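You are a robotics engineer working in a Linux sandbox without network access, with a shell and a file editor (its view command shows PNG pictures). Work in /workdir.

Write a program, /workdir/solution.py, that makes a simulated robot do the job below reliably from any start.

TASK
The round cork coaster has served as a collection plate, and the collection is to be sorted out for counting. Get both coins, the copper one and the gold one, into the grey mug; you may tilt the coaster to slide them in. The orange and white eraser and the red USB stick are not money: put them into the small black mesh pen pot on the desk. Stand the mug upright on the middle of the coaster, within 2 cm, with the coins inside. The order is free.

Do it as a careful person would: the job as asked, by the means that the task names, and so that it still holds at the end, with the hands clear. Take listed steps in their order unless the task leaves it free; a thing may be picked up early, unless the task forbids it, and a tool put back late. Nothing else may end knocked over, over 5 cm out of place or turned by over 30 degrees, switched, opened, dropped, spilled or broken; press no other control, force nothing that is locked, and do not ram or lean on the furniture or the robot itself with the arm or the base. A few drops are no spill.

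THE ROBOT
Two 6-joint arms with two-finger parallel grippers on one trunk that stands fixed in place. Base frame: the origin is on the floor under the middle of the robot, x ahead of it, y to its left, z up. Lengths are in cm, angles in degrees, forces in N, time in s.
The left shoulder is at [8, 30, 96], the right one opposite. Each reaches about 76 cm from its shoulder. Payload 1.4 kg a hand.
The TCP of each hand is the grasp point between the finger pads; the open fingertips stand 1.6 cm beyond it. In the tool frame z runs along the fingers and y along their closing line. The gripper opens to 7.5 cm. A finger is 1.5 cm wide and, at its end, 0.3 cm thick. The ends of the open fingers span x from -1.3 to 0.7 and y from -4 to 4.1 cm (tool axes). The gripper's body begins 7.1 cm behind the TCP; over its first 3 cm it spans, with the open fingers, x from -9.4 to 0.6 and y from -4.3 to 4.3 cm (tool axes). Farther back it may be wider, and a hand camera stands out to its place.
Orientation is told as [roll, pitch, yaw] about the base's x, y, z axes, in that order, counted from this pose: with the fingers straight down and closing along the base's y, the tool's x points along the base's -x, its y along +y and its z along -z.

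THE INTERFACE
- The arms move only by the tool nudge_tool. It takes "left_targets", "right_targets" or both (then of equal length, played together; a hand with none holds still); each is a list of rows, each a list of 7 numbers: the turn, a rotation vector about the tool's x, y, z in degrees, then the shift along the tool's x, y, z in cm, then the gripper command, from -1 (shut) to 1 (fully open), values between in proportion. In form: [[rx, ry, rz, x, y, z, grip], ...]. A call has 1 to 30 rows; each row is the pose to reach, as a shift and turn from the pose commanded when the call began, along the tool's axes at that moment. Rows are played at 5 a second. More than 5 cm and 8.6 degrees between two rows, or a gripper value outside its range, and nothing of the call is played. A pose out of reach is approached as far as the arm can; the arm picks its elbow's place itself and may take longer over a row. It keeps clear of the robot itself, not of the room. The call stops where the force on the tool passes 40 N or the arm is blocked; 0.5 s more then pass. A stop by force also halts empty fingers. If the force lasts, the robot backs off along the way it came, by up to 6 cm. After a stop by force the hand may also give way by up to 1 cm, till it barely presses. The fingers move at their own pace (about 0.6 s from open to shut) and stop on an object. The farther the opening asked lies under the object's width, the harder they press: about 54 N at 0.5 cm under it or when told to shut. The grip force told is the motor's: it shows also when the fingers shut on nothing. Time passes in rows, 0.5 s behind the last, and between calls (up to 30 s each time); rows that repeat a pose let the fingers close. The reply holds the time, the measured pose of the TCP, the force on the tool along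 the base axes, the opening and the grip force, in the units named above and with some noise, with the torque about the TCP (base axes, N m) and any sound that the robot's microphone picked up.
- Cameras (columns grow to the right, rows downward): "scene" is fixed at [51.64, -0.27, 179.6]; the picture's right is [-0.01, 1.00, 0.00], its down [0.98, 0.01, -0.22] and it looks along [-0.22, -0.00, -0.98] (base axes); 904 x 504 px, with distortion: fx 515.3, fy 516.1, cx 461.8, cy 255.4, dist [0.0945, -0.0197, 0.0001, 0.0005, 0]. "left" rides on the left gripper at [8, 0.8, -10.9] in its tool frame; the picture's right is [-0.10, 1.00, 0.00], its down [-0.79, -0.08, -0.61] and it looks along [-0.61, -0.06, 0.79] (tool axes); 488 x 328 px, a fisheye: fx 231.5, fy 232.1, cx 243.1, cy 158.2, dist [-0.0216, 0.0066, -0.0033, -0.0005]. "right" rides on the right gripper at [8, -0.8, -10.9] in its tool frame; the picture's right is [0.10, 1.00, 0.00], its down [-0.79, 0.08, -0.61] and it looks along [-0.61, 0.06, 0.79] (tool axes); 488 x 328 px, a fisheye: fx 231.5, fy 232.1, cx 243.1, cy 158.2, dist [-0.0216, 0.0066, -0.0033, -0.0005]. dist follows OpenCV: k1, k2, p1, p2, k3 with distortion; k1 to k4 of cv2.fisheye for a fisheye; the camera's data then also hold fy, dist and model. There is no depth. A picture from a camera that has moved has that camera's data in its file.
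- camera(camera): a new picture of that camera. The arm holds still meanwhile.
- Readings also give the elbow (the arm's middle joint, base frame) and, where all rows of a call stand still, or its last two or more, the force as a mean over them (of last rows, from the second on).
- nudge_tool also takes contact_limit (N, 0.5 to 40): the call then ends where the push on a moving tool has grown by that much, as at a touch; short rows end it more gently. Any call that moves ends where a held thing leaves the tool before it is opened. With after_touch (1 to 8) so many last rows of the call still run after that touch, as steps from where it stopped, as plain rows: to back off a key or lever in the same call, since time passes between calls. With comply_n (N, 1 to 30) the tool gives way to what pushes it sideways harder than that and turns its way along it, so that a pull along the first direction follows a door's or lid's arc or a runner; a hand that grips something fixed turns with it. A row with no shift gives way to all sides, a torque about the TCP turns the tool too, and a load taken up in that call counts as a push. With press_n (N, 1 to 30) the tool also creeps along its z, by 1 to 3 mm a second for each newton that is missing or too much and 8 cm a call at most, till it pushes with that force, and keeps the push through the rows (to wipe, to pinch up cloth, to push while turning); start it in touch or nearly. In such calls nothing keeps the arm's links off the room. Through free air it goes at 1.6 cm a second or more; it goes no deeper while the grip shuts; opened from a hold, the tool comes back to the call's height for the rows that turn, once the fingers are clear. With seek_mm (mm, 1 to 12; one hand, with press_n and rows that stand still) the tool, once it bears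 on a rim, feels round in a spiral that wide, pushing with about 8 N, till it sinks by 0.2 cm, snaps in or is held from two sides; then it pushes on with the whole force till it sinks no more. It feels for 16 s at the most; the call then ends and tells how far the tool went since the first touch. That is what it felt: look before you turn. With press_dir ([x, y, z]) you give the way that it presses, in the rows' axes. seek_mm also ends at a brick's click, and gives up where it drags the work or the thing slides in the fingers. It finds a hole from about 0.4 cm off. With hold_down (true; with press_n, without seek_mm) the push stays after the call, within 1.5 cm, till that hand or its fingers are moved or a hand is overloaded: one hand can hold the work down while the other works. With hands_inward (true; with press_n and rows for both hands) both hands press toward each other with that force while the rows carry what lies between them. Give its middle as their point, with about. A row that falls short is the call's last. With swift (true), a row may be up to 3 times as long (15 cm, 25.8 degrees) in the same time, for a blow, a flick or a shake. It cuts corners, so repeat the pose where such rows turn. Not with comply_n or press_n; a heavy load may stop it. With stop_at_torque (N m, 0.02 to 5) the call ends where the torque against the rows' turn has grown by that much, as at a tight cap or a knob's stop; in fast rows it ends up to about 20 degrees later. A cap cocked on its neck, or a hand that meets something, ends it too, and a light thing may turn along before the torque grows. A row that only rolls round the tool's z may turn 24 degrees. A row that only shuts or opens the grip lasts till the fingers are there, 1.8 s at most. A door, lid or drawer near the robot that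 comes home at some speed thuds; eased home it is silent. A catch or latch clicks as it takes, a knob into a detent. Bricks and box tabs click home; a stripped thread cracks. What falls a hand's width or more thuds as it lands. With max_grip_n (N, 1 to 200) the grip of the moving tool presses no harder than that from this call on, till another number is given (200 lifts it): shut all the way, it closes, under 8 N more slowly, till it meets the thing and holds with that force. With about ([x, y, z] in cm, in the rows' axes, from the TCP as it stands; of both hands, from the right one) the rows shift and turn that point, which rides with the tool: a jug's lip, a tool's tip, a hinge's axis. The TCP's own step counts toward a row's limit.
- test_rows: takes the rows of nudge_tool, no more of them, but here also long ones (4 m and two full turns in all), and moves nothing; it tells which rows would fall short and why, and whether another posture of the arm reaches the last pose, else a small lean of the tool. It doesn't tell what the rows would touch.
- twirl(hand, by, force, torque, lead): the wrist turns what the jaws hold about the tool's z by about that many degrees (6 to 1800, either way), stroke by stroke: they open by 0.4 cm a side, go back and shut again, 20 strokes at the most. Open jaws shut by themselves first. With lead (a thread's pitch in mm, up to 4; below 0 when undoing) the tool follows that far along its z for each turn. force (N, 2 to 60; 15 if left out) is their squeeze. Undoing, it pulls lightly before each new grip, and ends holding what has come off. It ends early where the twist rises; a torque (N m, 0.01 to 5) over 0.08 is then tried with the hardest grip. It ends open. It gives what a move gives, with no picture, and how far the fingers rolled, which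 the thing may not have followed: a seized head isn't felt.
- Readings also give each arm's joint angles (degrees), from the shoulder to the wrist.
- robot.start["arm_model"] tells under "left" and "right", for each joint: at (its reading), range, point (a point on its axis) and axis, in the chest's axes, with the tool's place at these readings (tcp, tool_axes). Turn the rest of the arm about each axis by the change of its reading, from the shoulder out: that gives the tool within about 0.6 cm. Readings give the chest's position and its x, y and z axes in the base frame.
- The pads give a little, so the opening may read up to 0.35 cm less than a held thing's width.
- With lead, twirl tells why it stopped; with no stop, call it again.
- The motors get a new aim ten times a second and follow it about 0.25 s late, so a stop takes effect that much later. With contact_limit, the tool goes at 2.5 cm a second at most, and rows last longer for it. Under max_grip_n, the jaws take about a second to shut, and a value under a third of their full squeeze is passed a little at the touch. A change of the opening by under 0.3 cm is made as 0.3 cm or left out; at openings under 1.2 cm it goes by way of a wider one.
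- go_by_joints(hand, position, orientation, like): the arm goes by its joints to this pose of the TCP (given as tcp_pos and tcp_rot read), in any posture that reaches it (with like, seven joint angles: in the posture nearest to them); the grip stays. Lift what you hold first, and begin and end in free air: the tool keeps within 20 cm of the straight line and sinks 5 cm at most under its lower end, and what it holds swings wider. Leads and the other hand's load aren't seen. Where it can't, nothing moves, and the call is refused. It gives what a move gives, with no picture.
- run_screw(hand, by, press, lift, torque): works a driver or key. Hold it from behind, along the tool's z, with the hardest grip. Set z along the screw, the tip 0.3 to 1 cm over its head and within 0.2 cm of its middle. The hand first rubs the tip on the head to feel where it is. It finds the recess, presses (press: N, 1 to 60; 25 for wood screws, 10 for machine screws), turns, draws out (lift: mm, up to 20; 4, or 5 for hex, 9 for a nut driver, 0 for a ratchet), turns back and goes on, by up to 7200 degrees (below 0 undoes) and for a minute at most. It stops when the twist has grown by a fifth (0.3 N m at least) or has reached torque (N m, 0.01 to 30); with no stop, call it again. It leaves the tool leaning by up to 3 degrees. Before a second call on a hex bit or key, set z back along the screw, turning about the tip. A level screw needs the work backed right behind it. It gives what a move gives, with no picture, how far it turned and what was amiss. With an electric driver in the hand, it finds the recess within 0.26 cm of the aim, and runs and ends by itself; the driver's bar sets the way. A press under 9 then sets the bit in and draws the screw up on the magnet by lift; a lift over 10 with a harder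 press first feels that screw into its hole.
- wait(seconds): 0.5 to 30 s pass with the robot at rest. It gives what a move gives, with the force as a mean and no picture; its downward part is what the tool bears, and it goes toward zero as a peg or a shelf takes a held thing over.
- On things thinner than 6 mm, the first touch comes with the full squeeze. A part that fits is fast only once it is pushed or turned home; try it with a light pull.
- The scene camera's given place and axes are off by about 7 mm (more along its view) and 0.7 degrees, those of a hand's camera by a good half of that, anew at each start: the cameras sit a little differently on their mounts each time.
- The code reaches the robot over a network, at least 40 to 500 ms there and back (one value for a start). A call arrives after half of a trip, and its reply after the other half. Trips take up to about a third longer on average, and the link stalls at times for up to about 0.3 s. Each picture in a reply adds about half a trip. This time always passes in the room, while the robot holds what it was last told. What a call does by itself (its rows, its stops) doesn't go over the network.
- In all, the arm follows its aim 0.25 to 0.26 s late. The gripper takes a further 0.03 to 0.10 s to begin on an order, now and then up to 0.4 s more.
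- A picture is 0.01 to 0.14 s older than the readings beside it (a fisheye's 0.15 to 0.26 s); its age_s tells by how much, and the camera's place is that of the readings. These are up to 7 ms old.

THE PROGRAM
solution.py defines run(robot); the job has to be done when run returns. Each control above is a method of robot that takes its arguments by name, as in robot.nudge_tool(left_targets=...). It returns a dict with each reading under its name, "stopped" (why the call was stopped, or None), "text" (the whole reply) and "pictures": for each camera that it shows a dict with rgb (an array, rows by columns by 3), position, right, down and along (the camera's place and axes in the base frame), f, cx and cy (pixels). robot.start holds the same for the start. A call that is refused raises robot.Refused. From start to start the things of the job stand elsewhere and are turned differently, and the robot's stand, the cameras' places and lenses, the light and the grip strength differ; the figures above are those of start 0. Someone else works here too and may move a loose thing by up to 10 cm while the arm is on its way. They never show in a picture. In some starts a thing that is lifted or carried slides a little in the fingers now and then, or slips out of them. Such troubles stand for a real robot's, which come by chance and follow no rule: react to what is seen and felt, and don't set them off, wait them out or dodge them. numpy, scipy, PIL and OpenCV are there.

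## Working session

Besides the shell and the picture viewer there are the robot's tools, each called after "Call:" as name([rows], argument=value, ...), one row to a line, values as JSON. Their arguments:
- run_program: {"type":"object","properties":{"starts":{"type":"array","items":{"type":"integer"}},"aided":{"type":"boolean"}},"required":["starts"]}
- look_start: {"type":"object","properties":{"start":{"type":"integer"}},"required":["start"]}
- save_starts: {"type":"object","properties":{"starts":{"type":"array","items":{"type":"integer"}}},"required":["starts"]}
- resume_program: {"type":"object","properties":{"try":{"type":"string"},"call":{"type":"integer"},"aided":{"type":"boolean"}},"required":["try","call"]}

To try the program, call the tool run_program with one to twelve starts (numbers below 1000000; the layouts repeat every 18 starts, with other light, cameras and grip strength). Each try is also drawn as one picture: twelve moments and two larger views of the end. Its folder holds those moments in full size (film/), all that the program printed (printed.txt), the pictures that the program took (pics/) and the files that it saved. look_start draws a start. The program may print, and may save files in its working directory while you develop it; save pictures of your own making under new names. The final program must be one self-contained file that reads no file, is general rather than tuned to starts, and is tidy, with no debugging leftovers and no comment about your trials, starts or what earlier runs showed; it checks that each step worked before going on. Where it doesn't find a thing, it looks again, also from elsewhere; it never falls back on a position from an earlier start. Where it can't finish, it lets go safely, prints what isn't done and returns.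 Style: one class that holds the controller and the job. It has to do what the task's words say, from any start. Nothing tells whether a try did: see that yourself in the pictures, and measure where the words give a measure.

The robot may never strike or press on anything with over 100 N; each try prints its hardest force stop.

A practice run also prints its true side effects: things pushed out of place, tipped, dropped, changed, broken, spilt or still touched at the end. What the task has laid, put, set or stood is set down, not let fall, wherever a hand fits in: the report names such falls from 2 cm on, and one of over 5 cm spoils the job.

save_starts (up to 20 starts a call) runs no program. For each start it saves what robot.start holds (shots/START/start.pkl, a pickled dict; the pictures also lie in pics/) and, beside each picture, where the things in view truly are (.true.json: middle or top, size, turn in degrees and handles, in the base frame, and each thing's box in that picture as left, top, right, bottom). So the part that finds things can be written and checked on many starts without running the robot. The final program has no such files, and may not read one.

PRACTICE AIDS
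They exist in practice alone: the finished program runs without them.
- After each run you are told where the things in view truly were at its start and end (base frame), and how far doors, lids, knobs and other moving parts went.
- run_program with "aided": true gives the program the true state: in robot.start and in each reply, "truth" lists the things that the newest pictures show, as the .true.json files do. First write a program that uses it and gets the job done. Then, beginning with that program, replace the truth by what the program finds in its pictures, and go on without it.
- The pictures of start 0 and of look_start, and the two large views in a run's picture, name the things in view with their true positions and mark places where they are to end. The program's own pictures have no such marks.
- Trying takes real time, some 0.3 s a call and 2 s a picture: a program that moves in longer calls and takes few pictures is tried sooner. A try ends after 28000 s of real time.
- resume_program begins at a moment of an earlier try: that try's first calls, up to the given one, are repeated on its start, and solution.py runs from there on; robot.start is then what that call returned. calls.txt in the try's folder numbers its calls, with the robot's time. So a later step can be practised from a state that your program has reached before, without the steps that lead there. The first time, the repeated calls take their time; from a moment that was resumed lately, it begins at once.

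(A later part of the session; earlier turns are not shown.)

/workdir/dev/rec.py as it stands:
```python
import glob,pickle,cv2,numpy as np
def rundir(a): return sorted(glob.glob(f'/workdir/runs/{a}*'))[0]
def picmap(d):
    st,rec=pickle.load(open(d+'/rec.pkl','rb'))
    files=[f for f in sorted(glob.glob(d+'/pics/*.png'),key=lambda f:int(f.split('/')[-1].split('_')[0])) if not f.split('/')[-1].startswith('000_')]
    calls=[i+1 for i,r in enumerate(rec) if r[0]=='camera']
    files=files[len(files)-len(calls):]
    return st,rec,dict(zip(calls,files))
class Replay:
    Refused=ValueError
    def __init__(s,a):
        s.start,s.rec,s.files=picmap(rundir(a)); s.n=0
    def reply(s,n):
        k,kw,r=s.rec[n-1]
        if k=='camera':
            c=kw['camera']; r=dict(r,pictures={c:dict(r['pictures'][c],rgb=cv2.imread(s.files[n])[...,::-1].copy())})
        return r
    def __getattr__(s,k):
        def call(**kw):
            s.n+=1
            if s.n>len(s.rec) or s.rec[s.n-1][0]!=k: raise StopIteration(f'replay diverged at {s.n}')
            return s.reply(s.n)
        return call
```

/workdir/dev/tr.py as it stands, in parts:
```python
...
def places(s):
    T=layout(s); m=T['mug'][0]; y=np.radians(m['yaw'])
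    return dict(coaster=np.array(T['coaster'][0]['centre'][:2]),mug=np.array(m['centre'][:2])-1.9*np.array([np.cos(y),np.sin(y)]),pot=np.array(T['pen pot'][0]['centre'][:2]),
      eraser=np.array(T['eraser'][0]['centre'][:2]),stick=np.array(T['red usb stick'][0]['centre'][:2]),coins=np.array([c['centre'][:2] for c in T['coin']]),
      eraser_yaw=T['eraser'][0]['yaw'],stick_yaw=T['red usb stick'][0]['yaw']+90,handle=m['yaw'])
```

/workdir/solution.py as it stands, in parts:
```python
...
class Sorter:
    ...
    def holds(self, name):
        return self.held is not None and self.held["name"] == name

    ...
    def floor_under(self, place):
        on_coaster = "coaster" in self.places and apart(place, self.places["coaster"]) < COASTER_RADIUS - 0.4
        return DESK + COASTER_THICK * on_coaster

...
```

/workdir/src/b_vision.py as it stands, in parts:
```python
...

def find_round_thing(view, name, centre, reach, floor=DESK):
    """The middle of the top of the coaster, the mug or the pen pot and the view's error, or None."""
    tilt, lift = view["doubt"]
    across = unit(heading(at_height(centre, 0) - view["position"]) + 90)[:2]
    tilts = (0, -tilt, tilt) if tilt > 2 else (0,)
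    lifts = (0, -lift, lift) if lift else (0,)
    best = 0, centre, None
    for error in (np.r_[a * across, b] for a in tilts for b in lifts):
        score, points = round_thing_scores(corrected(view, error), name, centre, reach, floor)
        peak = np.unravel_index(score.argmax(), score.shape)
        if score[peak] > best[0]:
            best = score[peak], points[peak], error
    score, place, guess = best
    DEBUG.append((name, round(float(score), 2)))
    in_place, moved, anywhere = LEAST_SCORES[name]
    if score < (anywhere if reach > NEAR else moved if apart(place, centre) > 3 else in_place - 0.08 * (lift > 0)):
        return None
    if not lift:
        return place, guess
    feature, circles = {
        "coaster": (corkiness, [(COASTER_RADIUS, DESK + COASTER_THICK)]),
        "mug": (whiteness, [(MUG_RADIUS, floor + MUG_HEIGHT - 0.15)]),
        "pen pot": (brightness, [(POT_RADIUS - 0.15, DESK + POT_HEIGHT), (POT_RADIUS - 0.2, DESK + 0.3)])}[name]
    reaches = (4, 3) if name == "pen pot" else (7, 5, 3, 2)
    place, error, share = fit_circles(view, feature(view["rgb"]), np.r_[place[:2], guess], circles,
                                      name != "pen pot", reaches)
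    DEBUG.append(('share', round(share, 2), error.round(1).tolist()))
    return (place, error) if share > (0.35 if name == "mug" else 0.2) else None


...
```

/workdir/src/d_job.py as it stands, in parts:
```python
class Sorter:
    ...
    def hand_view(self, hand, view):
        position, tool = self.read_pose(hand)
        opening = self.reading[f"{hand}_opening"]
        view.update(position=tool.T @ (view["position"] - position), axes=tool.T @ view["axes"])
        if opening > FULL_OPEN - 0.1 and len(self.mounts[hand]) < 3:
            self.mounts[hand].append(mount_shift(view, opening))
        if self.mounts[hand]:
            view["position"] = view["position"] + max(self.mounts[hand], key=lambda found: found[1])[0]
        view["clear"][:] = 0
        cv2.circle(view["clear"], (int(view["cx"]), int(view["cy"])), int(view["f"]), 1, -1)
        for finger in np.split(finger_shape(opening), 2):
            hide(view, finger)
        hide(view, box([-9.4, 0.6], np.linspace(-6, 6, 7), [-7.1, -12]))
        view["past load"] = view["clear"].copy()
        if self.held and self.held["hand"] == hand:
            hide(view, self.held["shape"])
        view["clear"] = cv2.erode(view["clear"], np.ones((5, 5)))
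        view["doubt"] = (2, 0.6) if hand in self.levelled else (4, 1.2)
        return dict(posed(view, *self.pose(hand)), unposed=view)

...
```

```bash
cd /workdir && cat dev/mugs.py; python3 dev/mugs.py 019; python3 dev/mugs.py 018
```

```text
import glob,re,numpy as np,sys
np.set_printoptions(precision=1,suppress=True,floatmode='fixed',sign=' ')
V=lambda s:np.array([float(x) for x in s.split(',')])
u=lambda d:np.array([np.cos(np.radians(d)),np.sin(np.radians(d))])
rows=[]
for f in sorted(glob.glob('/workdir/runs/*/log.txt')):
    if f<'/workdir/runs/'+(sys.argv[1] if len(sys.argv)>1 else '016'): continue
    L=open(f).read().split('\n'); st=None; sh={}; co=None; pos={}
    for l in L:
        m=re.search(r'spot <(left|right)> (\w+).*=> True \[(.*?)\] *([\d.]*) *sh\[(.*?)\]',l)
        if m: sh[m[1]]=V(m[5]); 
        if m and m[2]=='mug': mug=V(m[3]); yaw=float(m[4])
        if m and m[2]=='coaster': co=V(m[3])
        m=re.search(r'spot <scene> coaster.*=> True \[(.*?)\]',l)
        if m and not (st and st.get('rel') is not None): co=V(m[1])
        m=re.search(r'\. ([lr]) \d+r.*-> \[(.*?)\] \[(.*?)\]',l)
        if m: p,r=V(m[2]),V(m[3])
        m=re.search(r'grasp (\w+) mug',l)
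        if m: st=dict(h=m[1],sh0=sh[m[1]].copy(),p0=p,r0=r,mug=mug,yaw=yaw)
        if st and '!!!' in l: st=None
        if st and 'set_down' in l: st['pre']=p; st['rpre']=r; st['sh1']=sh[st['h']].copy(); st['co']=co
        if st and 'release' in l and 'pre' in st: st['rel']=p; st['rrel']=r; st['k']=0
        elif st and 'rel' in st and 'after' not in st and ' -> ' in l: st['after']=p
        m=re.search(r'spot <scene> mug.*=> True \[(.*?)\] ([\d.]+)',l)
        if m and st and 'rel' in st:
            new=V(m[1])[:2]; y=float(m[2]); sw=st['rrel'][2]-st['r0'][2]
            goal=st['co'][:2]-0.63*u(st['yaw']+sw)
            R=np.array([u(sw),u(sw+90)]).T; off=R@((st['p0']+st['sh0']-st['mug'])[:2])
            T=np.array([u(st['rrel'][2]),u(st['rrel'][2]+90)]); side=np.sign(-(T@off)[1]); T[1]*=side
            err=new-goal; dsh=(st['sh1']-st['sh0'])[:2]; aim=(st['pre']+st['sh1'])[:2]-off-goal; dr=(st['rel']-st['pre'])[:2]; af=(st['after']-st['rel'])[:2]
            print(f.split('/')[-2].ljust(12),st['h'][0],'err',T@err,'dshift',T@dsh,'aim',T@aim,'drift',T@dr,'after',T@af,'resid',T@(err-aim-dr),'drot',st['rrel']-st['r0'])
            rows.append(np.r_[T@err,T@dsh,T@aim,T@dr,T@af]); st=None
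A=np.array(rows); np.set_printoptions(precision=2)
print(A.mean(0),A.std(0))
for k in(0,1):
    X=np.c_[A[:,2+k::2],np.ones(len(A))]; c=np.linalg.lstsq(X,A[:,k],rcond=None)[0]; print(c,(A[:,k]-X@c).std())
019_start54  l err [ 0.6 -0.1] dshift [ 0.1 -0.0] aim [ 0.2 -0.1] drift [-0.1  0.1] after [ 0.0  0.0] resid [ 0.4 -0.1] drot [ 0.1  0.0  0.2]
019_start55  r err [-0.3  0.3] dshift [-0.2  0.0] aim [-0.2 -0.0] drift [ 0.3  0.3] after [-0.0  0.1] resid [-0.4  0.0] drot [-0.6 -0.3 -0.2]
019_start56  l err [-0.1  0.2] dshift [ 0.3  0.0] aim [ 0.1 -0.0] drift [ 0.5  0.2] after [ 0.0  0.0] resid [-0.7  0.0] drot [-0.9 -1.1  0.3]
019_start57  r err [-0.3 -0.5] dshift [ 0.0  0.0] aim [-0.0  0.2] drift [ 0.1 -0.3] after [-0.1 -0.0] resid [-0.5 -0.4] drot [ 1.2 -0.8 -0.1]
019_start58  l err [ 0.7  0.7] dshift [ 0.0  0.0] aim [ 0.1  0.1] drift [ 0.4  0.1] after [ 0.5  0.4] resid [ 0.2  0.6] drot [-0.8 -1.4  0.0]
019_start58  l err [ 0.4 -0.0] dshift [ 0.0  0.0] aim [ 0.1 -0.1] drift [ 0.3 -0.0] after [ 0.6  0.3] resid [-0.0  0.1] drot [-0.5 -0.8  0.2]
019_start58  l err [ 0.6  0.2] dshift [ 0.0  0.0] aim [ 0.1 -0.1] drift [ 0.2  0.1] after [ 0.6  0.3] resid [ 0.3  0.2] drot [-0.9 -1.1  0.4]
019_start59  l err [ 0.2 -0.0] dshift [ 0.1 -0.1] aim [ 0.2  0.1] drift [ 0.0  0.1] after [ 0.6  0.4] resid [-0.0 -0.2] drot [-0.9 -0.8  0.3]
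019_start60  l err [ 0.0 -0.4] dshift [ 0.9  1.0] aim [ 0.5  0.3] drift [ 0.0 -0.1] after [ 0.0  0.0] resid [-0.5 -0.5] drot [  1.8  -0.4 -25.5]
019_start61  l err [ 0.4 -0.5] dshift [ 0.0  0.0] aim [ 0.1 -0.3] drift [ 0.4  0.2] after [ 0.7  0.3] resid [-0.1 -0.4] drot [  0.8  -0.8 -25.4]
019_start62  r err [ 0.8 -0.7] dshift [-0.1  0.3] aim [ 0.1  0.4] drift [ 0.5 -0.5] after [ 0.3 -0.3] resid [ 0.2 -0.5] drot [ 1.6 -1.9 -0.9]
[ 0.25 -0.06  0.11  0.11  0.12  0.03  0.24  0.01  0.29  0.12] [ 0.38  0.38  0.29  0.29  0.18  0.19  0.18  0.22  0.31  0.20]
[-2.78  5.12  1.02 -0.28 -0.21] 0.1542621148393172
[-0.48  1.70  1.61  0.58 -0.15] 0.2319890882860957
018_start10  l err [-0.3 -0.4] dshift [ 0.1 -0.2] aim [-0.0 -0.1] drift [ 0.0  0.1] after [ 0.1 -0.1] resid [-0.3 -0.4] drot [-0.5 -0.1  0.0]
018_start11  l err [-0.6 -0.8] dshift [ 1.2  0.2] aim [-0.5 -0.2] drift [-0.0 -0.4] after [ 0.0  0.1] resid [-0.1 -0.1] drot [  6.6   4.6 -52.3]
018_start11  l err [-1.3 -1.3] dshift [ 0.6  0.2] aim [ 0.1  0.2] drift [-0.2 -0.6] after [-0.0  0.1] resid [-1.1 -0.9] drot [ 0.1 -0.1 -0.2]
018_start14  r err [ 0.2 -0.4] dshift [ 0.0  0.0] aim [ 0.0  0.1] drift [ 0.1 -0.3] after [ 0.1  0.0] resid [ 0.0 -0.2] drot [-0.4 -0.2 25.4]
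018_start17  l err [-0.0  0.0] dshift [ 0.3 -0.2] aim [ 0.1 -0.1] drift [ 0.2  0.1] after [ 0.6  0.3] resid [-0.3 -0.0] drot [-0.4 -0.4  0.3]
019_start54  l err [ 0.6 -0.1] dshift [ 0.1 -0.0] aim [ 0.2 -0.1] drift [-0.1  0.1] after [ 0.0  0.0] resid [ 0.4 -0.1] drot [ 0.1  0.0  0.2]
019_start55  r err [-0.3  0.3] dshift [-0.2  0.0] aim [-0.2 -0.0] drift [ 0.3  0.3] after [-0.0  0.1] resid [-0.4  0.0] drot [-0.6 -0.3 -0.2]
019_start56  l err [-0.1  0.2] dshift [ 0.3  0.0] aim [ 0.1 -0.0] drift [ 0.5  0.2] after [ 0.0  0.0] resid [-0.7  0.0] drot [-0.9 -1.1  0.3]
019_start57  r err [-0.3 -0.5] dshift [ 0.0  0.0] aim [-0.0  0.2] drift [ 0.1 -0.3] after [-0.1 -0.0] resid [-0.5 -0.4] drot [ 1.2 -0.8 -0.1]
019_start58  l err [ 0.7  0.7] dshift [ 0.0  0.0] aim [ 0.1  0.1] drift [ 0.4  0.1] after [ 0.5  0.4] resid [ 0.2  0.6] drot [-0.8 -1.4  0.0]
019_start58  l err [ 0.4 -0.0] dshift [ 0.0  0.0] aim [ 0.1 -0.1] drift [ 0.3 -0.0] after [ 0.6  0.3] resid [-0.0  0.1] drot [-0.5 -0.8  0.2]
019_start58  l err [ 0.6  0.2] dshift [ 0.0  0.0] aim [ 0.1 -0.1] drift [ 0.2  0.1] after [ 0.6  0.3] resid [ 0.3  0.2] drot [-0.9 -1.1  0.4]
019_start59  l err [ 0.2 -0.0] dshift [ 0.1 -0.1] aim [ 0.2  0.1] drift [ 0.0  0.1] after [ 0.6  0.4] resid [-0.0 -0.2] drot [-0.9 -0.8  0.3]
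019_start60  l err [ 0.0 -0.4] dshift [ 0.9  1.0] aim [ 0.5  0.3] drift [ 0.0 -0.1] after [ 0.0  0.0] resid [-0.5 -0.5] drot [  1.8  -0.4 -25.5]
019_start61  l err [ 0.4 -0.5] dshift [ 0.0  0.0] aim [ 0.1 -0.3] drift [ 0.4  0.2] after [ 0.7  0.3] resid [-0.1 -0.4] drot [  0.8  -0.8 -25.4]
019_start62  r err [ 0.8 -0.7] dshift [-0.1  0.3] aim [ 0.1  0.4] drift [ 0.5 -0.5] after [ 0.3 -0.3] resid [ 0.2 -0.5] drot [ 1.6 -1.9 -0.9]
[ 0.05 -0.22  0.21  0.07  0.06  0.01  0.17 -0.07  0.25  0.11] [ 0.52  0.47  0.38  0.26  0.20  0.18  0.20  0.27  0.29  0.18]
[-0.26  0.87  0.99  0.54 -0.26] 0.32436065777256967
[-0.21  1.08  1.53  0.51 -0.18] 0.2532245177900987
```

```bash
cd /workdir && ./lg 019_start54 100 150 -m | cut -c1-150
```

```text
100 <right> mug: [46.4,-1.5,84.5] 320.00 sh[0.1,0.3,-0.4] [(mug,0.92),(share,0.98,[-1.2,-0.1,-0.1])]
101 notice_moves {'pen pot'} => ()  [(pen pot,0.64)]
101 workable {[43.2,-3.3,83.6] swing=0.00 right cost=0.98 y110/l22/r0} carry the mug to the coaster =>
102 . r 2r  -> [43.4,-3.1,87.7] [-3.1,-25.0,112.1] w=3.6 F=[-1.9,-0.6,2.0]
103 . r 1r  -> [43.1,-3.6,87.0] [-2.2,-25.2,111.3] w=3.6 F=[-1.1,0.0,1.4]
103 lower right [43.2,-3.3,83.6] y110/l22/r0
104 . r 2r  -> [43.2,-3.4,85.6] [-2.8,-25.2,111.7] w=3.6 F=[4.8,2.2,1.3]
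105 . r 2r  -> [43.1,-3.6,84.0] [-2.5,-25.2,111.2] w=3.6 F=[0.4,0.2,1.7]
105 grasp right mug (0.10,1.50) 200 <(72,3)>
106 . r 2r {'max_grip_n': 200} -> [43.1,-3.6,83.9] [-2.4,-25.0,111.0] w=0.58 F=[-2.9,-1.9,1.3]
106 take_up right
107 . r 1r  -> [42.7,-3.8,84.0] [-1.2,-24.8,110.5] w=0.58 F=[-4.3,-3.9,-1.9]
108 . r 1r  -> [42.6,-3.9,84.0] [-0.9,-24.8,110.3] w=0.58 F=[-4.5,-2.0,-3.2]
109 . r 1r  -> [42.7,-3.9,84.4] [-1.0,-24.6,110.3] w=0.58 F=[-2.7,-1.7,-4.9]
110 . r 1r  -> [42.9,-3.9,84.6] [-1.4,-24.7,110.4] w=0.58 F=[6.4,3.2,-4.5]
111 . r 1r  -> [43.1,-3.7,85.4] [-2.5,-24.9,110.9] w=0.58 F=[5.9,4.3,-3.8]
111 carry right [21.4,20.2,85.5] y110/l22/r-0
112 . r 3r  -> [41.8,-1.2,86.7] [-4.8,-25.4,111.8] w=0.49 F=[3.5,0.6,-1.9]
113 . r 3r  -> [39.0,0.3,85.4] [-1.7,-24.7,110.6] w=0.47 F=[-0.5,-2.5,-2.6]
114 . r 3r  -> [37.4,2.7,85.4] [-2.5,-24.6,111.0] w=0.47 F=[2.8,1.5,-2.0]
115 . r 3r  -> [35.0,5.0,85.5] [-2.4,-24.6,110.9] w=0.47 F=[6.4,4.1,-3.0]
116 . r 3r  -> [33.1,6.7,85.5] [-1.8,-24.6,110.9] w=0.47 F=[-3.1,-5.1,-3.6]
117 . r 3r  -> [31.2,9.3,86.4] [-3.0,-25.4,111.2] w=0.38 F=[4.1,4.5,-3.1]
118 . r 3r  -> [29.3,11.1,86.0] [-2.4,-25.1,111.0] w=0.38 F=[-5.2,-8.9,-3.4]
119 . r 3r  -> [27.3,13.4,85.8] [-2.6,-24.9,111.1] w=0.38 F=[-4.2,-6.0,-3.5]
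120 . r 3r  -> [25.5,15.8,86.0] [-3.0,-25.0,111.3] w=0.38 F=[-4.1,-8.2,-4.3]
121 . r 3r  -> [23.3,17.8,85.9] [-2.4,-24.9,111.0] w=0.38 F=[-2.1,-6.2,-3.0]
122 . r 3r  -> [21.4,19.9,85.9] [-2.6,-24.9,111.1] w=0.38 F=[-1.9,-7.3,-4.6]
124 <right> coaster: [19.2,26.7,75.6]  sh[0.1,0.3,-0.6] [(coaster,0.69),(share,0.36,[-1.0,-0.7,-0.2])]
124 carry right [15.4,25.3,85.5] y110/l22/r-0
124 !!! RuntimeError("the mug can't be carried straight there")
124 set_down right 3
125 . r 9r {'press_n': 4} -> [21.5,20.3,85.4] [-3.0,-25.3,111.3] w=0.38 F=[-0.1,-3.1,1.2]
126 . r 4r {'press_n': 5} -> [21.5,20.3,85.4] [-3.0,-25.3,111.3] w=0.38 F=[0.7,-1.0,3.8]
126 release right 3
127 . r 2r  -> [21.9,21.1,85.5] [-4.6,-26.7,111.9] w=3.58 F=[-0.4,-1.9,1.5]
128 . r 4r  -> [21.7,20.5,87.6] [-3.5,-25.5,111.3] w=3.58 F=[-0.1,-0.5,-3.2]
129 . r 2r  -> [21.9,21.1,89.6] [-5.0,-26.8,112.0] w=3.58 F=[1.5,4.5,-1.4]
129 place_mug
129 survey mug coaster
129 travel right [39.9,-29.6,87.9] y0/l-0/r-4 within=1.00
130 . r 26r  -> [43.1,-18.9,87.9] [2.8,-6.0,24.9] w=3.58 F=[8.8,2.7,0.0]
131 . r 7r  -> [39.7,-30.2,89.8] [-0.4,-0.4,0.2] w=3.58 F=[5.0,0.6,-0.2]
132 . r 1r  -> [39.8,-30.0,89.0] [-0.3,-0.8,0.0] w=3.58 F=[-2.7,-1.5,0.5]
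133 <scene> mug: NO  [(mug,0.39)]
133 <scene> mug None: [25.4,22.0,84.5] 310.00 [(mug,0.86)]
133 <scene> coaster: [19.2,28.3,75.6]  [(coaster,0.81)]
133 best_hand f reach the coaster => left
133 pull_coaster left
133 workable {[22.2,29.5,77.1] left cost=1.07 y75/l-15/r0} pull the coaster clear =>
133 travel left [22.2,29.5,78.7] y75/l-15/r0
134 . l 25r  -> [22.4,28.8,90.2] [-0.1,14.8,74.8] w=1.48 F=[1.9,-0.5,1.4]
134 lower left [22.2,29.5,78.7] y75/l-15/r0 within=2.00
135 . l 2r  -> [22.2,28.6,88.8] [-1.4,14.8,74.5] w=1.48 F=[-0.2,0.0,1.6]
136 . l 2r  -> [22.3,28.6,87.3] [-1.1,15.1,74.7] w=1.48 F=[1.1,0.1,1.6]
137 . l 2r  -> [22.4,28.5,85.6] [-0.5,15.4,75.1] w=1.48 F=[-0.6,0.7,3.1]
138 . l 2r  -> [22.4,28.6,83.7] [-0.9,15.2,74.9] w=1.48 F=[0.1,1.4,2.9]
139 . l 2r  -> [22.3,28.6,81.9] [-0.8,15.2,75.0] w=1.48 F=[0.3,-1.1,1.5]
140 . l 2r  -> [22.4,28.6,80.5] [-0.9,14.9,74.6] w=1.48 F=[1.3,1.4,1.2]
141 . l 1r  -> [22.2,28.5,79.2] [-0.6,15.1,74.7] w=1.48 F=[-0.7,-0.2,1.8]
142 . l 9r {'press_n': 4} -> [22.3,28.6,77.3] [-0.7,15.1,74.7] w=1.49 F=[-2.7,0.9,8.0]
143 . l 4r {'press_n': 5} -> [22.3,28.6,77.3] [-0.8,15.2,74.7] w=1.49 F=[-1.6,0.3,8.7]
144 . l 12r {'press_n': 4} -> [23.6,28.0,77.2] [2.1,17.5,75.2] w=1.48 F=[-4.1,1.0,4.9]
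145 . l 3r  -> [24.6,28.3,79.5] [0.0,15.9,75.0] w=1.48 F=[0.0,0.3,-2.2]
146 . l 2r  -> [23.7,28.1,80.3] [2.2,17.3,75.2] w=1.48 F=[2.4,1.0,-3.0]
146 survey coaster
146 travel left [39.7,31.1,88.0] y-0/l-1/r1 within=1.00
147 . l 26r  -> [35.3,30.6,91.3] [-2.3,2.6,17.7] w=1.48 F=[-4.2,0.7,-0.5]
148 . l 6r  -> [39.8,30.1,90.6] [0.5,-0.1,-0.3] w=1.48 F=[-0.4,-0.2,0.5]
149 . l 2r  -> [40.1,30.2,88.9] [0.5,-0.6,-0.5] w=1.48 F=[0.1,-1.6,1.3]
150 <scene> coaster: [20.2,28.9,75.6]  [(coaster,0.94)]
150 !!! RuntimeError('neither arm can carry the mug to the coaster')
150 place_mug
150 survey mug coaster
```

```bash
cd /workdir && cat dev/t6.py; cat sheet; ls runs
```

```text
# replay a run up to a call, with its own code, and hand the Sorter and the view to the present code
import sys,io,contextlib; sys.path.insert(0,'/workdir/dev')
from rec import *
def upto(run,n):
    R=Replay(run); G={}; exec(open(rundir(run)+'/solution.py').read().split('# emulated slips')[0],G); S=G['Sorter']; f=S.view; box={}
    class Stop(BaseException): pass
    def g(self,c):
        v=f(self,c)
        if R.n>=n: box.update(S=self,v=v); raise Stop
        return v
    S.view=g
    try:
        with contextlib.redirect_stdout(io.StringIO()): G['run'](R,'/tmp/replay.txt')
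    except Stop: pass
    N={}; exec(''.join(open(f'/workdir/src/{f}.py').read() for f in('a_head','b_vision','c_arm','d_job')),N)
    s=N['Sorter'](R); s.__dict__.update(box['S'].__dict__)
    return N,s,box['v']
if __name__=='__main__':
    N,s,v=upto(sys.argv[1],int(sys.argv[2])); name=sys.argv[3]; old=s.places[name]
    print(old,s.spot(v,name),s.places[name],N['DEBUG'])
    im=np.clip(v['rgb']*1.3,0,255).astype(np.uint8).copy(); im[v['clear']<.5]=im[v['clear']<.5]//2+np.uint8([40,0,0])
    for c,col in((old,(0,255,0)),(s.places[name],(255,255,0))):
        for p in N['project'](v,N['cylinder'](c,3.9,9.5)): cv2.circle(im,p.astype(int).tolist(),1,col,-1)
    cv2.imwrite('/workdir/dev/v.png',im[...,::-1])
#!/usr/bin/env python3
"""sheet RUN n n n ... : hand/scene pictures of those calls -> dev/v.png"""
import sys; sys.path.insert(0,'/workdir/dev')
from rec import *
ims=[]
for a in sys.argv[1:]:
    if a.startswith('0') : d=rundir(a); F=picmap(d)[2]; continue
    f=F[int(a)]; im=cv2.imread(f)
    if 'scene' in f: im=im[176:504,208:696].copy()
    cv2.putText(im,d.split('start')[-1]+':'+a,(5,15),0,.5,(0,255,255)); ims.append(im)
n=min(3,len(ims))
while len(ims)%n: ims.append(ims[0]*0)
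cv2.imwrite('/workdir/dev/v.png',np.vstack([np.hstack(ims[i:i+n]) for i in range(0,len(ims),n)]))
002_start0
005_start0
006_start0
007_start0
007_start17
007_start4
008_start10
008_start11
008_start8
009_start14
010_start0
011_start0
011_start9
012_start14
012_start2
012_start8
013_start1
013_start3
013_start4
013_start5
013_start6
013_start7
014_start3
015_start3
016_start12
016_start13
016_start15
016_start16
016_start3
016_start6
017_start10
017_start11
017_start17
018_start10
018_start11
018_start14
018_start17
019_start54
019_start55
019_start56
019_start57
019_start58
019_start59
019_start60
019_start61
019_start62
```

```bash
cd /workdir && cat > dev/heldmug.py <<'EOF'
# views taken with the mug in hand: where does the rim show, as if the hand were where it took it
import sys,io,contextlib,glob,pickle; sys.path.insert(0,'/workdir/dev')
from rec import *
from multiprocessing import Pool
def one(run):
    R=Replay(run); G={}; exec(open(rundir(run)+'/solution.py').read().split('# emulated slips')[0],G); S=G['Sorter']; f=S.view; out=[]
    def g(self,c):
        v=f(self,c)
        if c!='scene' and self.holds('mug'):
            out.append((run,R.n,v,dict(self.held),self.places['mug'].copy(),self.floor_under(self.places['mug'])))
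        return v
    S.view=g
    try:
        with contextlib.redirect_stdout(io.StringIO()): G['run'](R,f'/tmp/replay_{run}.txt')
    except BaseException as e: print(run,repr(e)[:80])
    return out
if __name__=='__main__':
    runs=[d.split('/')[-1] for d in sorted(glob.glob('/workdir/runs/01[6-9]*'))]
    res=sum(Pool(6).map(one,runs),[])
    pickle.dump(res,open('/workdir/dev/heldmug.pkl','wb')); print(len(res))
EOF
nproc; time python3 dev/heldmug.py
```

```text
2
27
real	2m51.718s
user	5m28.691s
sys	0m6.560s
```

```bash
cd /workdir && cat > dev/heldmug2.py <<'EOF'
import pickle,numpy as np,cv2
N={}; exec(''.join(open(f'/workdir/src/{f}.py').read() for f in('a_head','b_vision','c_arm','d_job')),N)
np.set_printoptions(precision=1,suppress=True,floatmode='fixed',sign=' ')
ims=[]
for run,n,v,held,rim,floor in pickle.load(open('/workdir/dev/heldmug.pkl','rb')):
    w=dict(N['posed'](v['unposed'],*held['pose']),clear=v['past load'],doubt=(8,1.2))
    N['DEBUG'].clear()
    r=N['find_round_thing'](w,'mug',rim,2,floor)
    print(run,n,held['width'],None if r is None else ((r[0]-rim)@held['pose'][1],r[1]),N['DEBUG'])
    im=np.clip(v['rgb']*1.1,0,255).astype(np.uint8).copy()
    for p in N['project'](w,N['cylinder'](rim,3.9,0)): cv2.circle(im,p.astype(int).tolist(),1,(0,255,0),-1)
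    cv2.putText(im,f'{run} {n}',(5,15),0,.5,(255,255,0))
    if run>'018': ims.append(cv2.resize(im,None,fx=.75,fy=.75,interpolation=cv2.INTER_AREA))
while len(ims)%4: ims.append(ims[0]*0)
cv2.imwrite('/workdir/dev/v.png',np.vstack([np.hstack(ims[i:i+4]) for i in range(0,len(ims),4)])[...,::-1])
EOF
python3 dev/heldmug2.py
```

```text
016_start12 119 0.59 (array([ 0.6,  0.3, -0.1]), array([ 1.2,  0.2, -0.0])) [('mug', 0.99), ('share', 0.51, [1.2, 0.2, -0.0])]
016_start13 123 0.61 (array([-0.2, -0.1,  0.2]), array([ 0.9,  2.0,  0.3])) [('mug', 1.1), ('share', 0.57, [0.9, 2.0, 0.3])]
016_start15 122 0.51 (array([ 0.4,  0.3,  0.1]), array([ 0.6, -0.6,  0.0])) [('mug', 1.01), ('share', 0.58, [0.6, -0.6, 0.0])]
016_start15 150 0.57 (array([ 0.5,  0.4,  0.0]), array([ 1.8, -0.9, -0.2])) [('mug', 1.03), ('share', 0.54, [1.8, -0.9, -0.2])]
016_start16 115 0.6 (array([-0.4, -0.2,  0.3]), array([ 0.9,  1.2,  0.4])) [('mug', 1.04), ('share', 0.58, [0.9, 1.2, 0.4])]
016_start3 139 0.54 (array([ 0.2, -0.1,  0.1]), array([ 1.5, -0.6,  0.1])) [('mug', 0.9), ('share', 0.53, [1.5, -0.6, 0.1])]
016_start6 125 0.62 (array([-0.3, -0.2,  0.2]), array([ 0.3,  1.3,  0.0])) [('mug', 0.92), ('share', 0.52, [0.3, 1.3, 0.0])]
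017_start10 265 0.66 (array([ 1.7,  1.5, -0.6]), array([-8.2, -1.6, -1.5])) [('mug', 0.88), ('share', 0.42, [-8.2, -1.6, -1.5])]
017_start10 294 0.6 (array([ 0.5,  0.1, -0.0]), array([-0.1,  0.1,  0.1])) [('mug', 0.88), ('share', 0.64, [-0.1, 0.1, 0.1])]
017_start11 89 0.59 (array([ 0.3,  0.3,  0.0]), array([-0.5,  0.0, -0.1])) [('mug', 0.74), ('share', 0.53, [-0.5, 0.0, -0.1])]
017_start11 114 0.57 (array([ 0.6,  0.0, -0.0]), array([-0.5, -0.3,  0.2])) [('mug', 0.76), ('share', 0.63, [-0.5, -0.3, 0.2])]
017_start17 197 0.61 (array([ 0.3,  0.3,  0.1]), array([ 1.4, -0.6, -0.1])) [('mug', 1.01), ('share', 0.54, [1.4, -0.6, -0.1])]
018_start10 113 0.6 (array([ 0.2,  0.0,  0.1]), array([ 0.9,  0.4,  0.3])) [('mug', 0.92), ('share', 0.59, [0.9, 0.4, 0.3])]
018_start11 133 0.61 (array([ 0.4,  0.2, -0.0]), array([ 0.1,  0.0, -0.2])) [('mug', 0.81), ('share', 0.51, [0.1, 0.0, -0.2])]
018_start11 160 0.57 (array([ 0.8, -0.3, -0.2]), array([-0.8, -0.2,  0.3])) [('mug', 0.71), ('share', 0.62, [-0.8, -0.2, 0.3])]
018_start14 169 0.49 (array([ 0.4,  0.2,  0.1]), array([ 0.1, -0.0,  0.0])) [('mug', 0.99), ('share', 0.56, [0.1, -0.0, 0.0])]
018_start17 120 0.51 (array([ 0.3,  0.2,  0.1]), array([ 0.6, -0.4, -0.1])) [('mug', 1.02), ('share', 0.57, [0.6, -0.4, -0.1])]
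019_start54 124 0.58 (array([ 0.6,  0.1, -0.1]), array([ 1.2, -2.0,  1.1])) [('mug', 0.54), ('share', 0.68, [1.2, -2.0, 1.1])]
019_start54 224 0.65 (array([-0.4, -0.1,  0.2]), array([ 0.1,  1.1,  0.0])) [('mug', 1.04), ('share', 0.52, [0.1, 1.1, 0.0])]
019_start55 118 0.58 (array([ 0.5,  0.2, -0.0]), array([-0.9, -0.0,  0.0])) [('mug', 0.99), ('share', 0.62, [-0.9, -0.0, 0.0])]
019_start56 153 0.53 (array([ 0.6,  0.5, -0.1]), array([ 0.4, -0.1, -0.2])) [('mug', 1.01), ('share', 0.57, [0.4, -0.1, -0.2])]
019_start57 123 0.58 (array([ 0.3,  0.2,  0.1]), array([ 1.3, -0.6,  0.0])) [('mug', 1.02), ('share', 0.53, [1.3, -0.6, 0.0])]
019_start58 122 0.56 (array([-0.0,  0.1,  0.2]), array([-0.2,  0.1, -0.0])) [('mug', 0.94), ('share', 0.59, [-0.2, 0.1, -0.0])]
019_start59 115 0.53 (array([-0.2, -0.2,  0.2]), array([ 0.7,  1.8,  0.4])) [('mug', 1.05), ('share', 0.58, [0.7, 1.8, 0.4])]
019_start60 120 0.59 (array([ 0.3,  0.0,  0.1]), array([-0.5,  0.9, -0.2])) [('mug', 0.99), ('share', 0.5, [-0.5, 0.9, -0.2])]
019_start61 115 0.59 (array([-0.2, -0.2,  0.2]), array([ 0.6,  1.4,  0.4])) [('mug', 0.99), ('share', 0.56, [0.6, 1.4, 0.4])]
019_start62 121 0.56 (array([ 0.5,  0.2, -0.0]), array([ 1.2,  0.7,  0.1])) [('mug', 1.1), ('share', 0.6, [1.2, 0.7, 0.1])]
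```

View /workdir/dev/v.png

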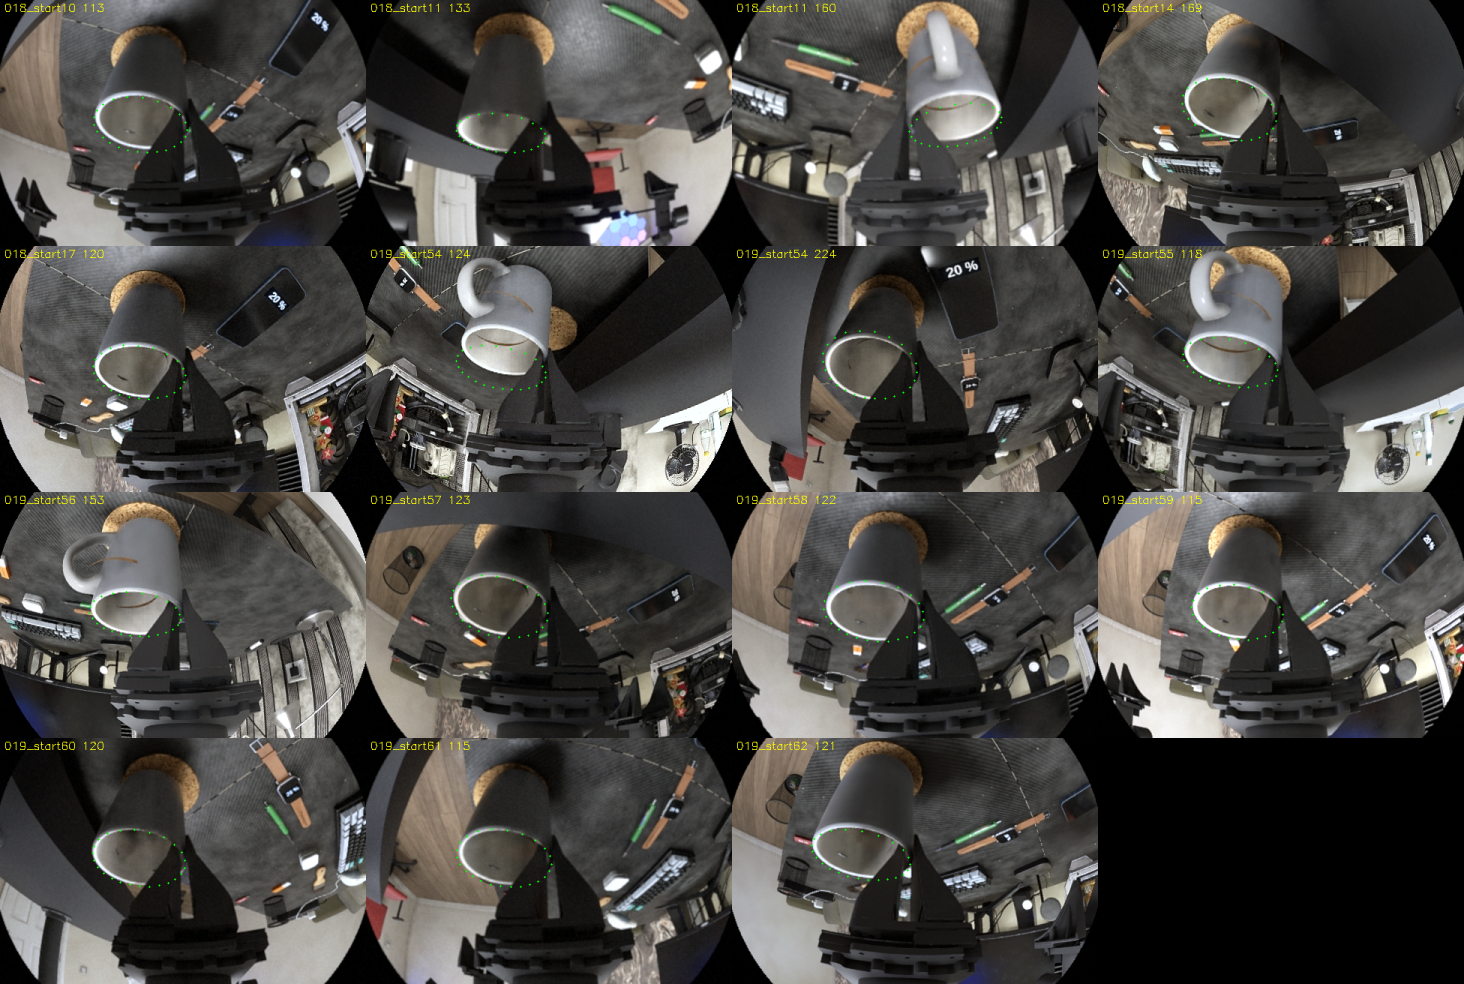

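```bash
cd /workdir && cat > dev/heldmug3.py <<'EOF'
import pickle,numpy as np,cv2
N={}; exec(''.join(open(f'/workdir/src/{f}.py').read() for f in('a_head','b_vision','c_arm','d_job')),N)
np.set_printoptions(precision=1,suppress=True,floatmode='fixed',sign=' ')
for run,n,v,held,rim,floor in pickle.load(open('/workdir/dev/heldmug.pkl','rb')):
    out=[]
    for doubt in ((8,1.2),(2,1.0)):
        w=dict(N['posed'](v['unposed'],*held['pose']),clear=v['past load'],doubt=doubt)
        r=N['find_round_thing'](w,'mug',rim,2,floor)
        p,t=held['pose']; yaw=N['heading'](t[:,1])-90
        T=np.array([N['unit'](yaw),N['unit'](yaw+90)]); side=np.sign((T@(rim-p))[1]); T[1]*=side
        if r is None: out.append(None); continue
        # the rim in the uncorrected frame
        e=r[1]; tilt=N['turn']([e[0],e[1],0]); raw=p+tilt.T@(r[0]-e[2]*N['UP']-p)
        foot=p+tilt.T@(r[0]-9.5*N['UP']-e[2]*N['UP']-p)
        out.append((T@(r[0]-rim),T@(foot-rim),round(float((raw-rim)[2]),1)))
    print(run,n,*out)
EOF
python3 dev/heldmug3.py | sed 's/array//g'; python3 dev/mugs.py 016 | cut -c1-120
```

```text
016_start12 119 (([-0.6, -0.3]), ([-0.6, -0.1]), -0.0) (([-0.7, -0.4]), ([-0.7, -0.3]), 0.0)
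016_start13 123 (([ 0.2,  0.1]), ([ 0.5,  0.2]), -0.4) (([-0.2, -0.3]), ([-0.1, -0.2]), -0.0)
016_start15 122 (([-0.3, -0.3]), ([-0.4, -0.2]), -0.1) (([-0.3, -0.2]), ([-0.4, -0.2]), -0.2)
016_start15 150 (([-0.4, -0.4]), ([-0.6, -0.2]), 0.1) (([-0.5, -0.5]), ([-0.6, -0.3]), 0.2)
016_start16 115 (([ 0.4,  0.2]), ([ 0.6,  0.3]), -0.5) (([ 0.3,  0.0]), ([ 0.3,  0.1]), -0.3)
016_start3 139 (([-0.1,  0.1]), ([-0.1,  0.3]), -0.1) (([-0.5, -0.2]), ([-0.5, -0.1]), 0.2)
016_start6 125 (([ 0.4,  0.2]), ([ 0.5,  0.1]), -0.2) (([ 0.4,  0.2]), ([ 0.4,  0.1]), -0.2)
017_start10 265 (([-1.8, -1.5]), ([-0.8, -1.2]), 1.2) None
017_start10 294 (([-0.4, -0.1]), ([-0.4, -0.1]), -0.2) (([-0.4, -0.1]), ([-0.4, -0.1]), -0.2)
017_start11 89 (([-0.3, -0.3]), ([-0.4, -0.3]), -0.0) (([-0.3, -0.3]), ([-0.3, -0.3]), -0.1)
017_start11 114 (([-0.6,  0.0]), ([-0.5,  0.1]), -0.3) (([-0.7, -0.0]), ([-0.7,  0.0]), -0.3)
017_start17 197 (([-0.3, -0.3]), ([-0.5, -0.2]), 0.0) (([-0.3, -0.4]), ([-0.4, -0.3]), 0.1)
018_start10 113 (([-0.2, -0.0]), ([-0.1,  0.1]), -0.4) (([-0.4, -0.2]), ([-0.4, -0.2]), -0.2)
018_start11 133 (([-0.4, -0.2]), ([-0.4, -0.2]), 0.1) (([-0.4, -0.2]), ([-0.4, -0.2]), 0.1)
018_start11 160 (([-0.9, -0.3]), ([-0.7, -0.2]), -0.4) (([-1.0, -0.3]), ([-0.9, -0.3]), -0.3)
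018_start14 169 (([-0.3, -0.2]), ([-0.3, -0.2]), -0.1) (([-0.3, -0.2]), ([-0.3, -0.2]), -0.2)
018_start17 120 (([-0.3, -0.2]), ([-0.3, -0.2]), -0.0) (([-0.3, -0.3]), ([-0.3, -0.2]), -0.0)
019_start54 124 (([-0.6, -0.1]), ([-0.7, -0.5]), -1.4) None
019_start54 224 (([ 0.5,  0.1]), ([ 0.6,  0.0]), -0.2) (([ 0.4,  0.1]), ([ 0.5,  0.1]), -0.2)
019_start55 118 (([-0.5, -0.2]), ([-0.3, -0.2]), -0.2) (([-0.6, -0.3]), ([-0.5, -0.3]), -0.1)
019_start56 153 (([-0.6, -0.5]), ([-0.6, -0.4]), 0.1) (([-0.6, -0.5]), ([-0.6, -0.4]), 0.1)
019_start57 123 (([-0.3, -0.2]), ([-0.4, -0.0]), -0.1) (([-0.3, -0.2]), ([-0.4, -0.1]), -0.1)
019_start58 122 (([ 0.1, -0.1]), ([ 0.1, -0.1]), -0.2) (([ 0.1, -0.1]), ([ 0.1, -0.1]), -0.2)
019_start59 115 (([ 0.2,  0.2]), ([ 0.5,  0.3]), -0.5) (([-0.3, -0.2]), ([-0.2, -0.1]), -0.0)
019_start60 120 (([-0.2, -0.0]), ([-0.2, -0.2]), -0.0) (([-0.1,  0.0]), ([-0.1, -0.0]), -0.1)
019_start61 115 (([ 0.2,  0.2]), ([ 0.5,  0.2]), -0.5) (([ 0.1,  0.1]), ([ 0.2,  0.1]), -0.4)
019_start62 121 (([-0.4, -0.2]), ([-0.3,  0.0]), -0.1) (([-0.6, -0.3]), ([-0.5, -0.2]), -0.0)
016_start12  l err [-0.1  0.2] dshift [ 0.2 -0.2] aim [ 0.1  0.0] drift [ 0.2  0.1] after [ 0.5  0.7] resid [-0.3  0.0] 
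016_start13  l err [-0.1 -0.2] dshift [-0.2 -0.2] aim [-0.0 -0.2] drift [ 0.0  0.0] after [-0.0 -0.1] resid [-0.1  0.0] 
016_start15  l err [ 0.3  0.8] dshift [ 0.3 -0.9] aim [ 0.0 -0.0] drift [ 0.3  0.6] after [ 0.3  0.7] resid [-0.0  0.2] 
016_start16  l err [ 0.5  0.2] dshift [-0.1  0.0] aim [-0.2 -0.2] drift [ 0.3  0.1] after [ 0.5  0.2] resid [ 0.4  0.3] 
016_start3   l err [-0.0  0.0] dshift [ 0.4 -0.3] aim [-0.2 -0.1] drift [ 0.5 -0.1] after [ 0.7 -0.0] resid [-0.4  0.2] 
016_start6   l err [ 0.0  0.0] dshift [ 0.5  0.2] aim [ 0.0  0.1] drift [ 0.0 -0.1] after [ 0.0  0.0] resid [-0.0  0.0] 
017_start10  r err [ 2.0 -0.1] dshift [-0.1 -0.3] aim [ 0.1 -0.1] drift [ 0.3  0.1] after [ 0.4  0.7] resid [ 1.6 -0.1] 
017_start10  r err [-1.0 -0.6] dshift [ 0.9  0.9] aim [ 0.0  0.1] drift [ 0.1  0.4] after [ 0.6  0.7] resid [-1.1 -1.1] 
017_start11  l err [-0.7 -1.7] dshift [ 1.0  0.2] aim [ 0.1  0.1] drift [-0.2 -0.6] after [ 0.0  0.0] resid [-0.5 -1.3] 
017_start11  l err [-0.6  0.1] dshift [ 0.0  0.0] aim [-0.1  0.3] drift [-0.1 -0.2] after [ 0.2  0.1] resid [-0.5  0.0] 
017_start17  l err [-0.3  0.3] dshift [ 0.5 -0.3] aim [ 0.1  0.0] drift [ 0.1  0.0] after [ 0.7  0.5] resid [-0.5  0.3] 
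018_start10  l err [-0.3 -0.4] dshift [ 0.1 -0.2] aim [-0.0 -0.1] drift [ 0.0  0.1] after [ 0.1 -0.1] resid [-0.3 -0.4] 
018_start11  l err [-0.6 -0.8] dshift [ 1.2  0.2] aim [-0.5 -0.2] drift [-0.0 -0.4] after [ 0.0  0.1] resid [-0.1 -0.1] 
018_start11  l err [-1.3 -1.3] dshift [ 0.6  0.2] aim [ 0.1  0.2] drift [-0.2 -0.6] after [-0.0  0.1] resid [-1.1 -0.9] 
018_start14  r err [ 0.2 -0.4] dshift [ 0.0  0.0] aim [ 0.0  0.1] drift [ 0.1 -0.3] after [ 0.1  0.0] resid [ 0.0 -0.2] 
018_start17  l err [-0.0  0.0] dshift [ 0.3 -0.2] aim [ 0.1 -0.1] drift [ 0.2  0.1] after [ 0.6  0.3] resid [-0.3 -0.0] 
019_start54  l err [ 0.6 -0.1] dshift [ 0.1 -0.0] aim [ 0.2 -0.1] drift [-0.1  0.1] after [ 0.0  0.0] resid [ 0.4 -0.1] 
019_start55  r err [-0.3  0.3] dshift [-0.2  0.0] aim [-0.2 -0.0] drift [ 0.3  0.3] after [-0.0  0.1] resid [-0.4  0.0] 
019_start56  l err [-0.1  0.2] dshift [ 0.3  0.0] aim [ 0.1 -0.0] drift [ 0.5  0.2] after [ 0.0  0.0] resid [-0.7  0.0] 
019_start57  r err [-0.3 -0.5] dshift [ 0.0  0.0] aim [-0.0  0.2] drift [ 0.1 -0.3] after [-0.1 -0.0] resid [-0.5 -0.4] 
019_start58  l err [ 0.7  0.7] dshift [ 0.0  0.0] aim [ 0.1  0.1] drift [ 0.4  0.1] after [ 0.5  0.4] resid [ 0.2  0.6] 
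019_start58  l err [ 0.4 -0.0] dshift [ 0.0  0.0] aim [ 0.1 -0.1] drift [ 0.3 -0.0] after [ 0.6  0.3] resid [-0.0  0.1] 
019_start58  l err [ 0.6  0.2] dshift [ 0.0  0.0] aim [ 0.1 -0.1] drift [ 0.2  0.1] after [ 0.6  0.3] resid [ 0.3  0.2] 
019_start59  l err [ 0.2 -0.0] dshift [ 0.1 -0.1] aim [ 0.2  0.1] drift [ 0.0  0.1] after [ 0.6  0.4] resid [-0.0 -0.2] 
019_start60  l err [ 0.0 -0.4] dshift [ 0.9  1.0] aim [ 0.5  0.3] drift [ 0.0 -0.1] after [ 0.0  0.0] resid [-0.5 -0.5] 
019_start61  l err [ 0.4 -0.5] dshift [ 0.0  0.0] aim [ 0.1 -0.3] drift [ 0.4  0.2] after [ 0.7  0.3] resid [-0.1 -0.4] 
019_start62  r err [ 0.8 -0.7] dshift [-0.1  0.3] aim [ 0.1  0.4] drift [ 0.5 -0.5] after [ 0.3 -0.3] resid [ 0.2 -0.5] 
[ 0.03 -0.16  0.25  0.01  0.04  0.01  0.16 -0.02  0.29  0.19] [ 0.63  0.54  0.38  0.34  0.17  0.17  0.20  0.29  0.28  0.
[-0.59  1.16  1.16  0.22 -0.11] 0.44316123907624644
[-0.56  0.83  1.52 -0.25 -0.08] 0.3199061693161063
```

```bash
cd /workdir && ./lg 019_start54 228 420 | cut -c1-150 | head -70
```

```text
228 place_mug
231 <scene> mug: [22.5,30.3,85.1] 320.00 [(mug,0.86)]
231 stow eraser
232 <scene> eraser None: [57.9,-8.2,75.6] 209.00 [(0.37,[57.9,-8.2])]
236 <right> eraser: [57.9,-8.2,75.6] 213.00 sh[-0.3,0.9,-0.6] [(0.96,[58.3,-8.8])]
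246 <right> eraser: [57.9,-8.2,75.6] 213.00 sh[-0.1,0.9,-0.6] [(0.53,[57.7,-8.3])]
247 straddle right eraser {[57.6,-8.5,76.7] width=2.20 right cost=0.54 y33/l20/r-0} f (1.00,1.10)
252 <right> eraser 4: [57.9,-8.2,75.6] 215.00 sh[-0.0,0.7,-0.3] [(0.51,[57.8,-8.0])]
252 => None  [(high,-0.28,[0.23,0.16])]
253 grasp right eraser (0.80,3.00) 25 <(12,3)>
256 drop_into right pen pot 0.90
259 <right> pen pot: [57.4,-22.8,84.8]  sh[-1.8,0.4,-0.3] [(pen pot,0.53),(share,0.37,[0.9,0.4,-0.0])]
260 => None  [(0.5,[58.7,-8.8]),(0.5,[58.7,-8.8]),(0.58,[58.8,-8.8])]
268 stow eraser
271 <scene> eraser None: [24.2,31.4,75.6] 175.00 [(0.88,[24.2,31.4])]
271 !!! RuntimeError('neither arm can take the eraser to the pen pot')
271 stow eraser
272 !!! RuntimeError('neither arm can take the eraser to the pen pot')
272 stow eraser
273 !!! RuntimeError('neither arm can take the eraser to the pen pot')
273 stow eraser
274 !!! RuntimeError('neither arm can take the eraser to the pen pot')
274 stow eraser
275 !!! RuntimeError('neither arm can take the eraser to the pen pot')
275 stow eraser
276 !!! RuntimeError('neither arm can take the eraser to the pen pot')
276 stow USB stick
277 <scene> USB stick None: [45.8,-14.5,75.4] 56.00 [(0.27,[45.8,-14.5])]
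281 <right> USB stick: [45.8,-14.5,75.4] 61.00 sh[-0.3,0.7,-0.3] [(0.4,[44.3,-14.8])]
291 <right> USB stick: [45.8,-14.5,75.4] 57.00 sh[-0.4,0.7,-0.3] [(0.59,[46.0,-14.5])]
292 straddle right USB stick {[45.7,-14.7,76.7] width=1.80 right cost=0.01 y57/l12/r0} f (1.00,1.10)
297 <right> USB stick 4: [45.8,-14.5,75.4] 57.00 sh[-0.5,0.4,-0.0] [(0.73,[45.9,-14.3])]
297 => None  [(high,-0.33,[-0.14,0.03])]
298 grasp right USB stick (0.40,2.60) 25 <(12,3)>
301 drop_into right pen pot 0.90
305 <right> pen pot: [57.4,-22.8,84.8]  sh[-0.5,0.9,-0.3] [(pen pot,0.51),(share,0.52,[-0.8,1.3,-0.3])]
306 => None  [(0.77,[46.0,-14.7]),(0.82,[46.0,-14.6])]
314 stow USB stick
317 <scene> USB stick None: NO  [(1.36,[59.2,-23.3])]
317 <scene> USB stick: NO  [(1.35,[59.2,-23.3])]
317 in_pot <scene> USB stick
317 => True  [(area,np.float64(5.4))]
317 place_mug
318 stow eraser
319 !!! RuntimeError('neither arm can take the eraser to the pen pot')
319 stow eraser
320 !!! RuntimeError('neither arm can take the eraser to the pen pot')
320 stow eraser
321 !!! RuntimeError('neither arm can take the eraser to the pen pot')
321 stow eraser
322 !!! RuntimeError('neither arm can take the eraser to the pen pot')
322 stow eraser
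323 !!! RuntimeError('neither arm can take the eraser to the pen pot')
323 stow eraser
324 !!! RuntimeError('neither arm can take the eraser to the pen pot')
324 stow eraser
325 !!! RuntimeError('neither arm can take the eraser to the pen pot')
```

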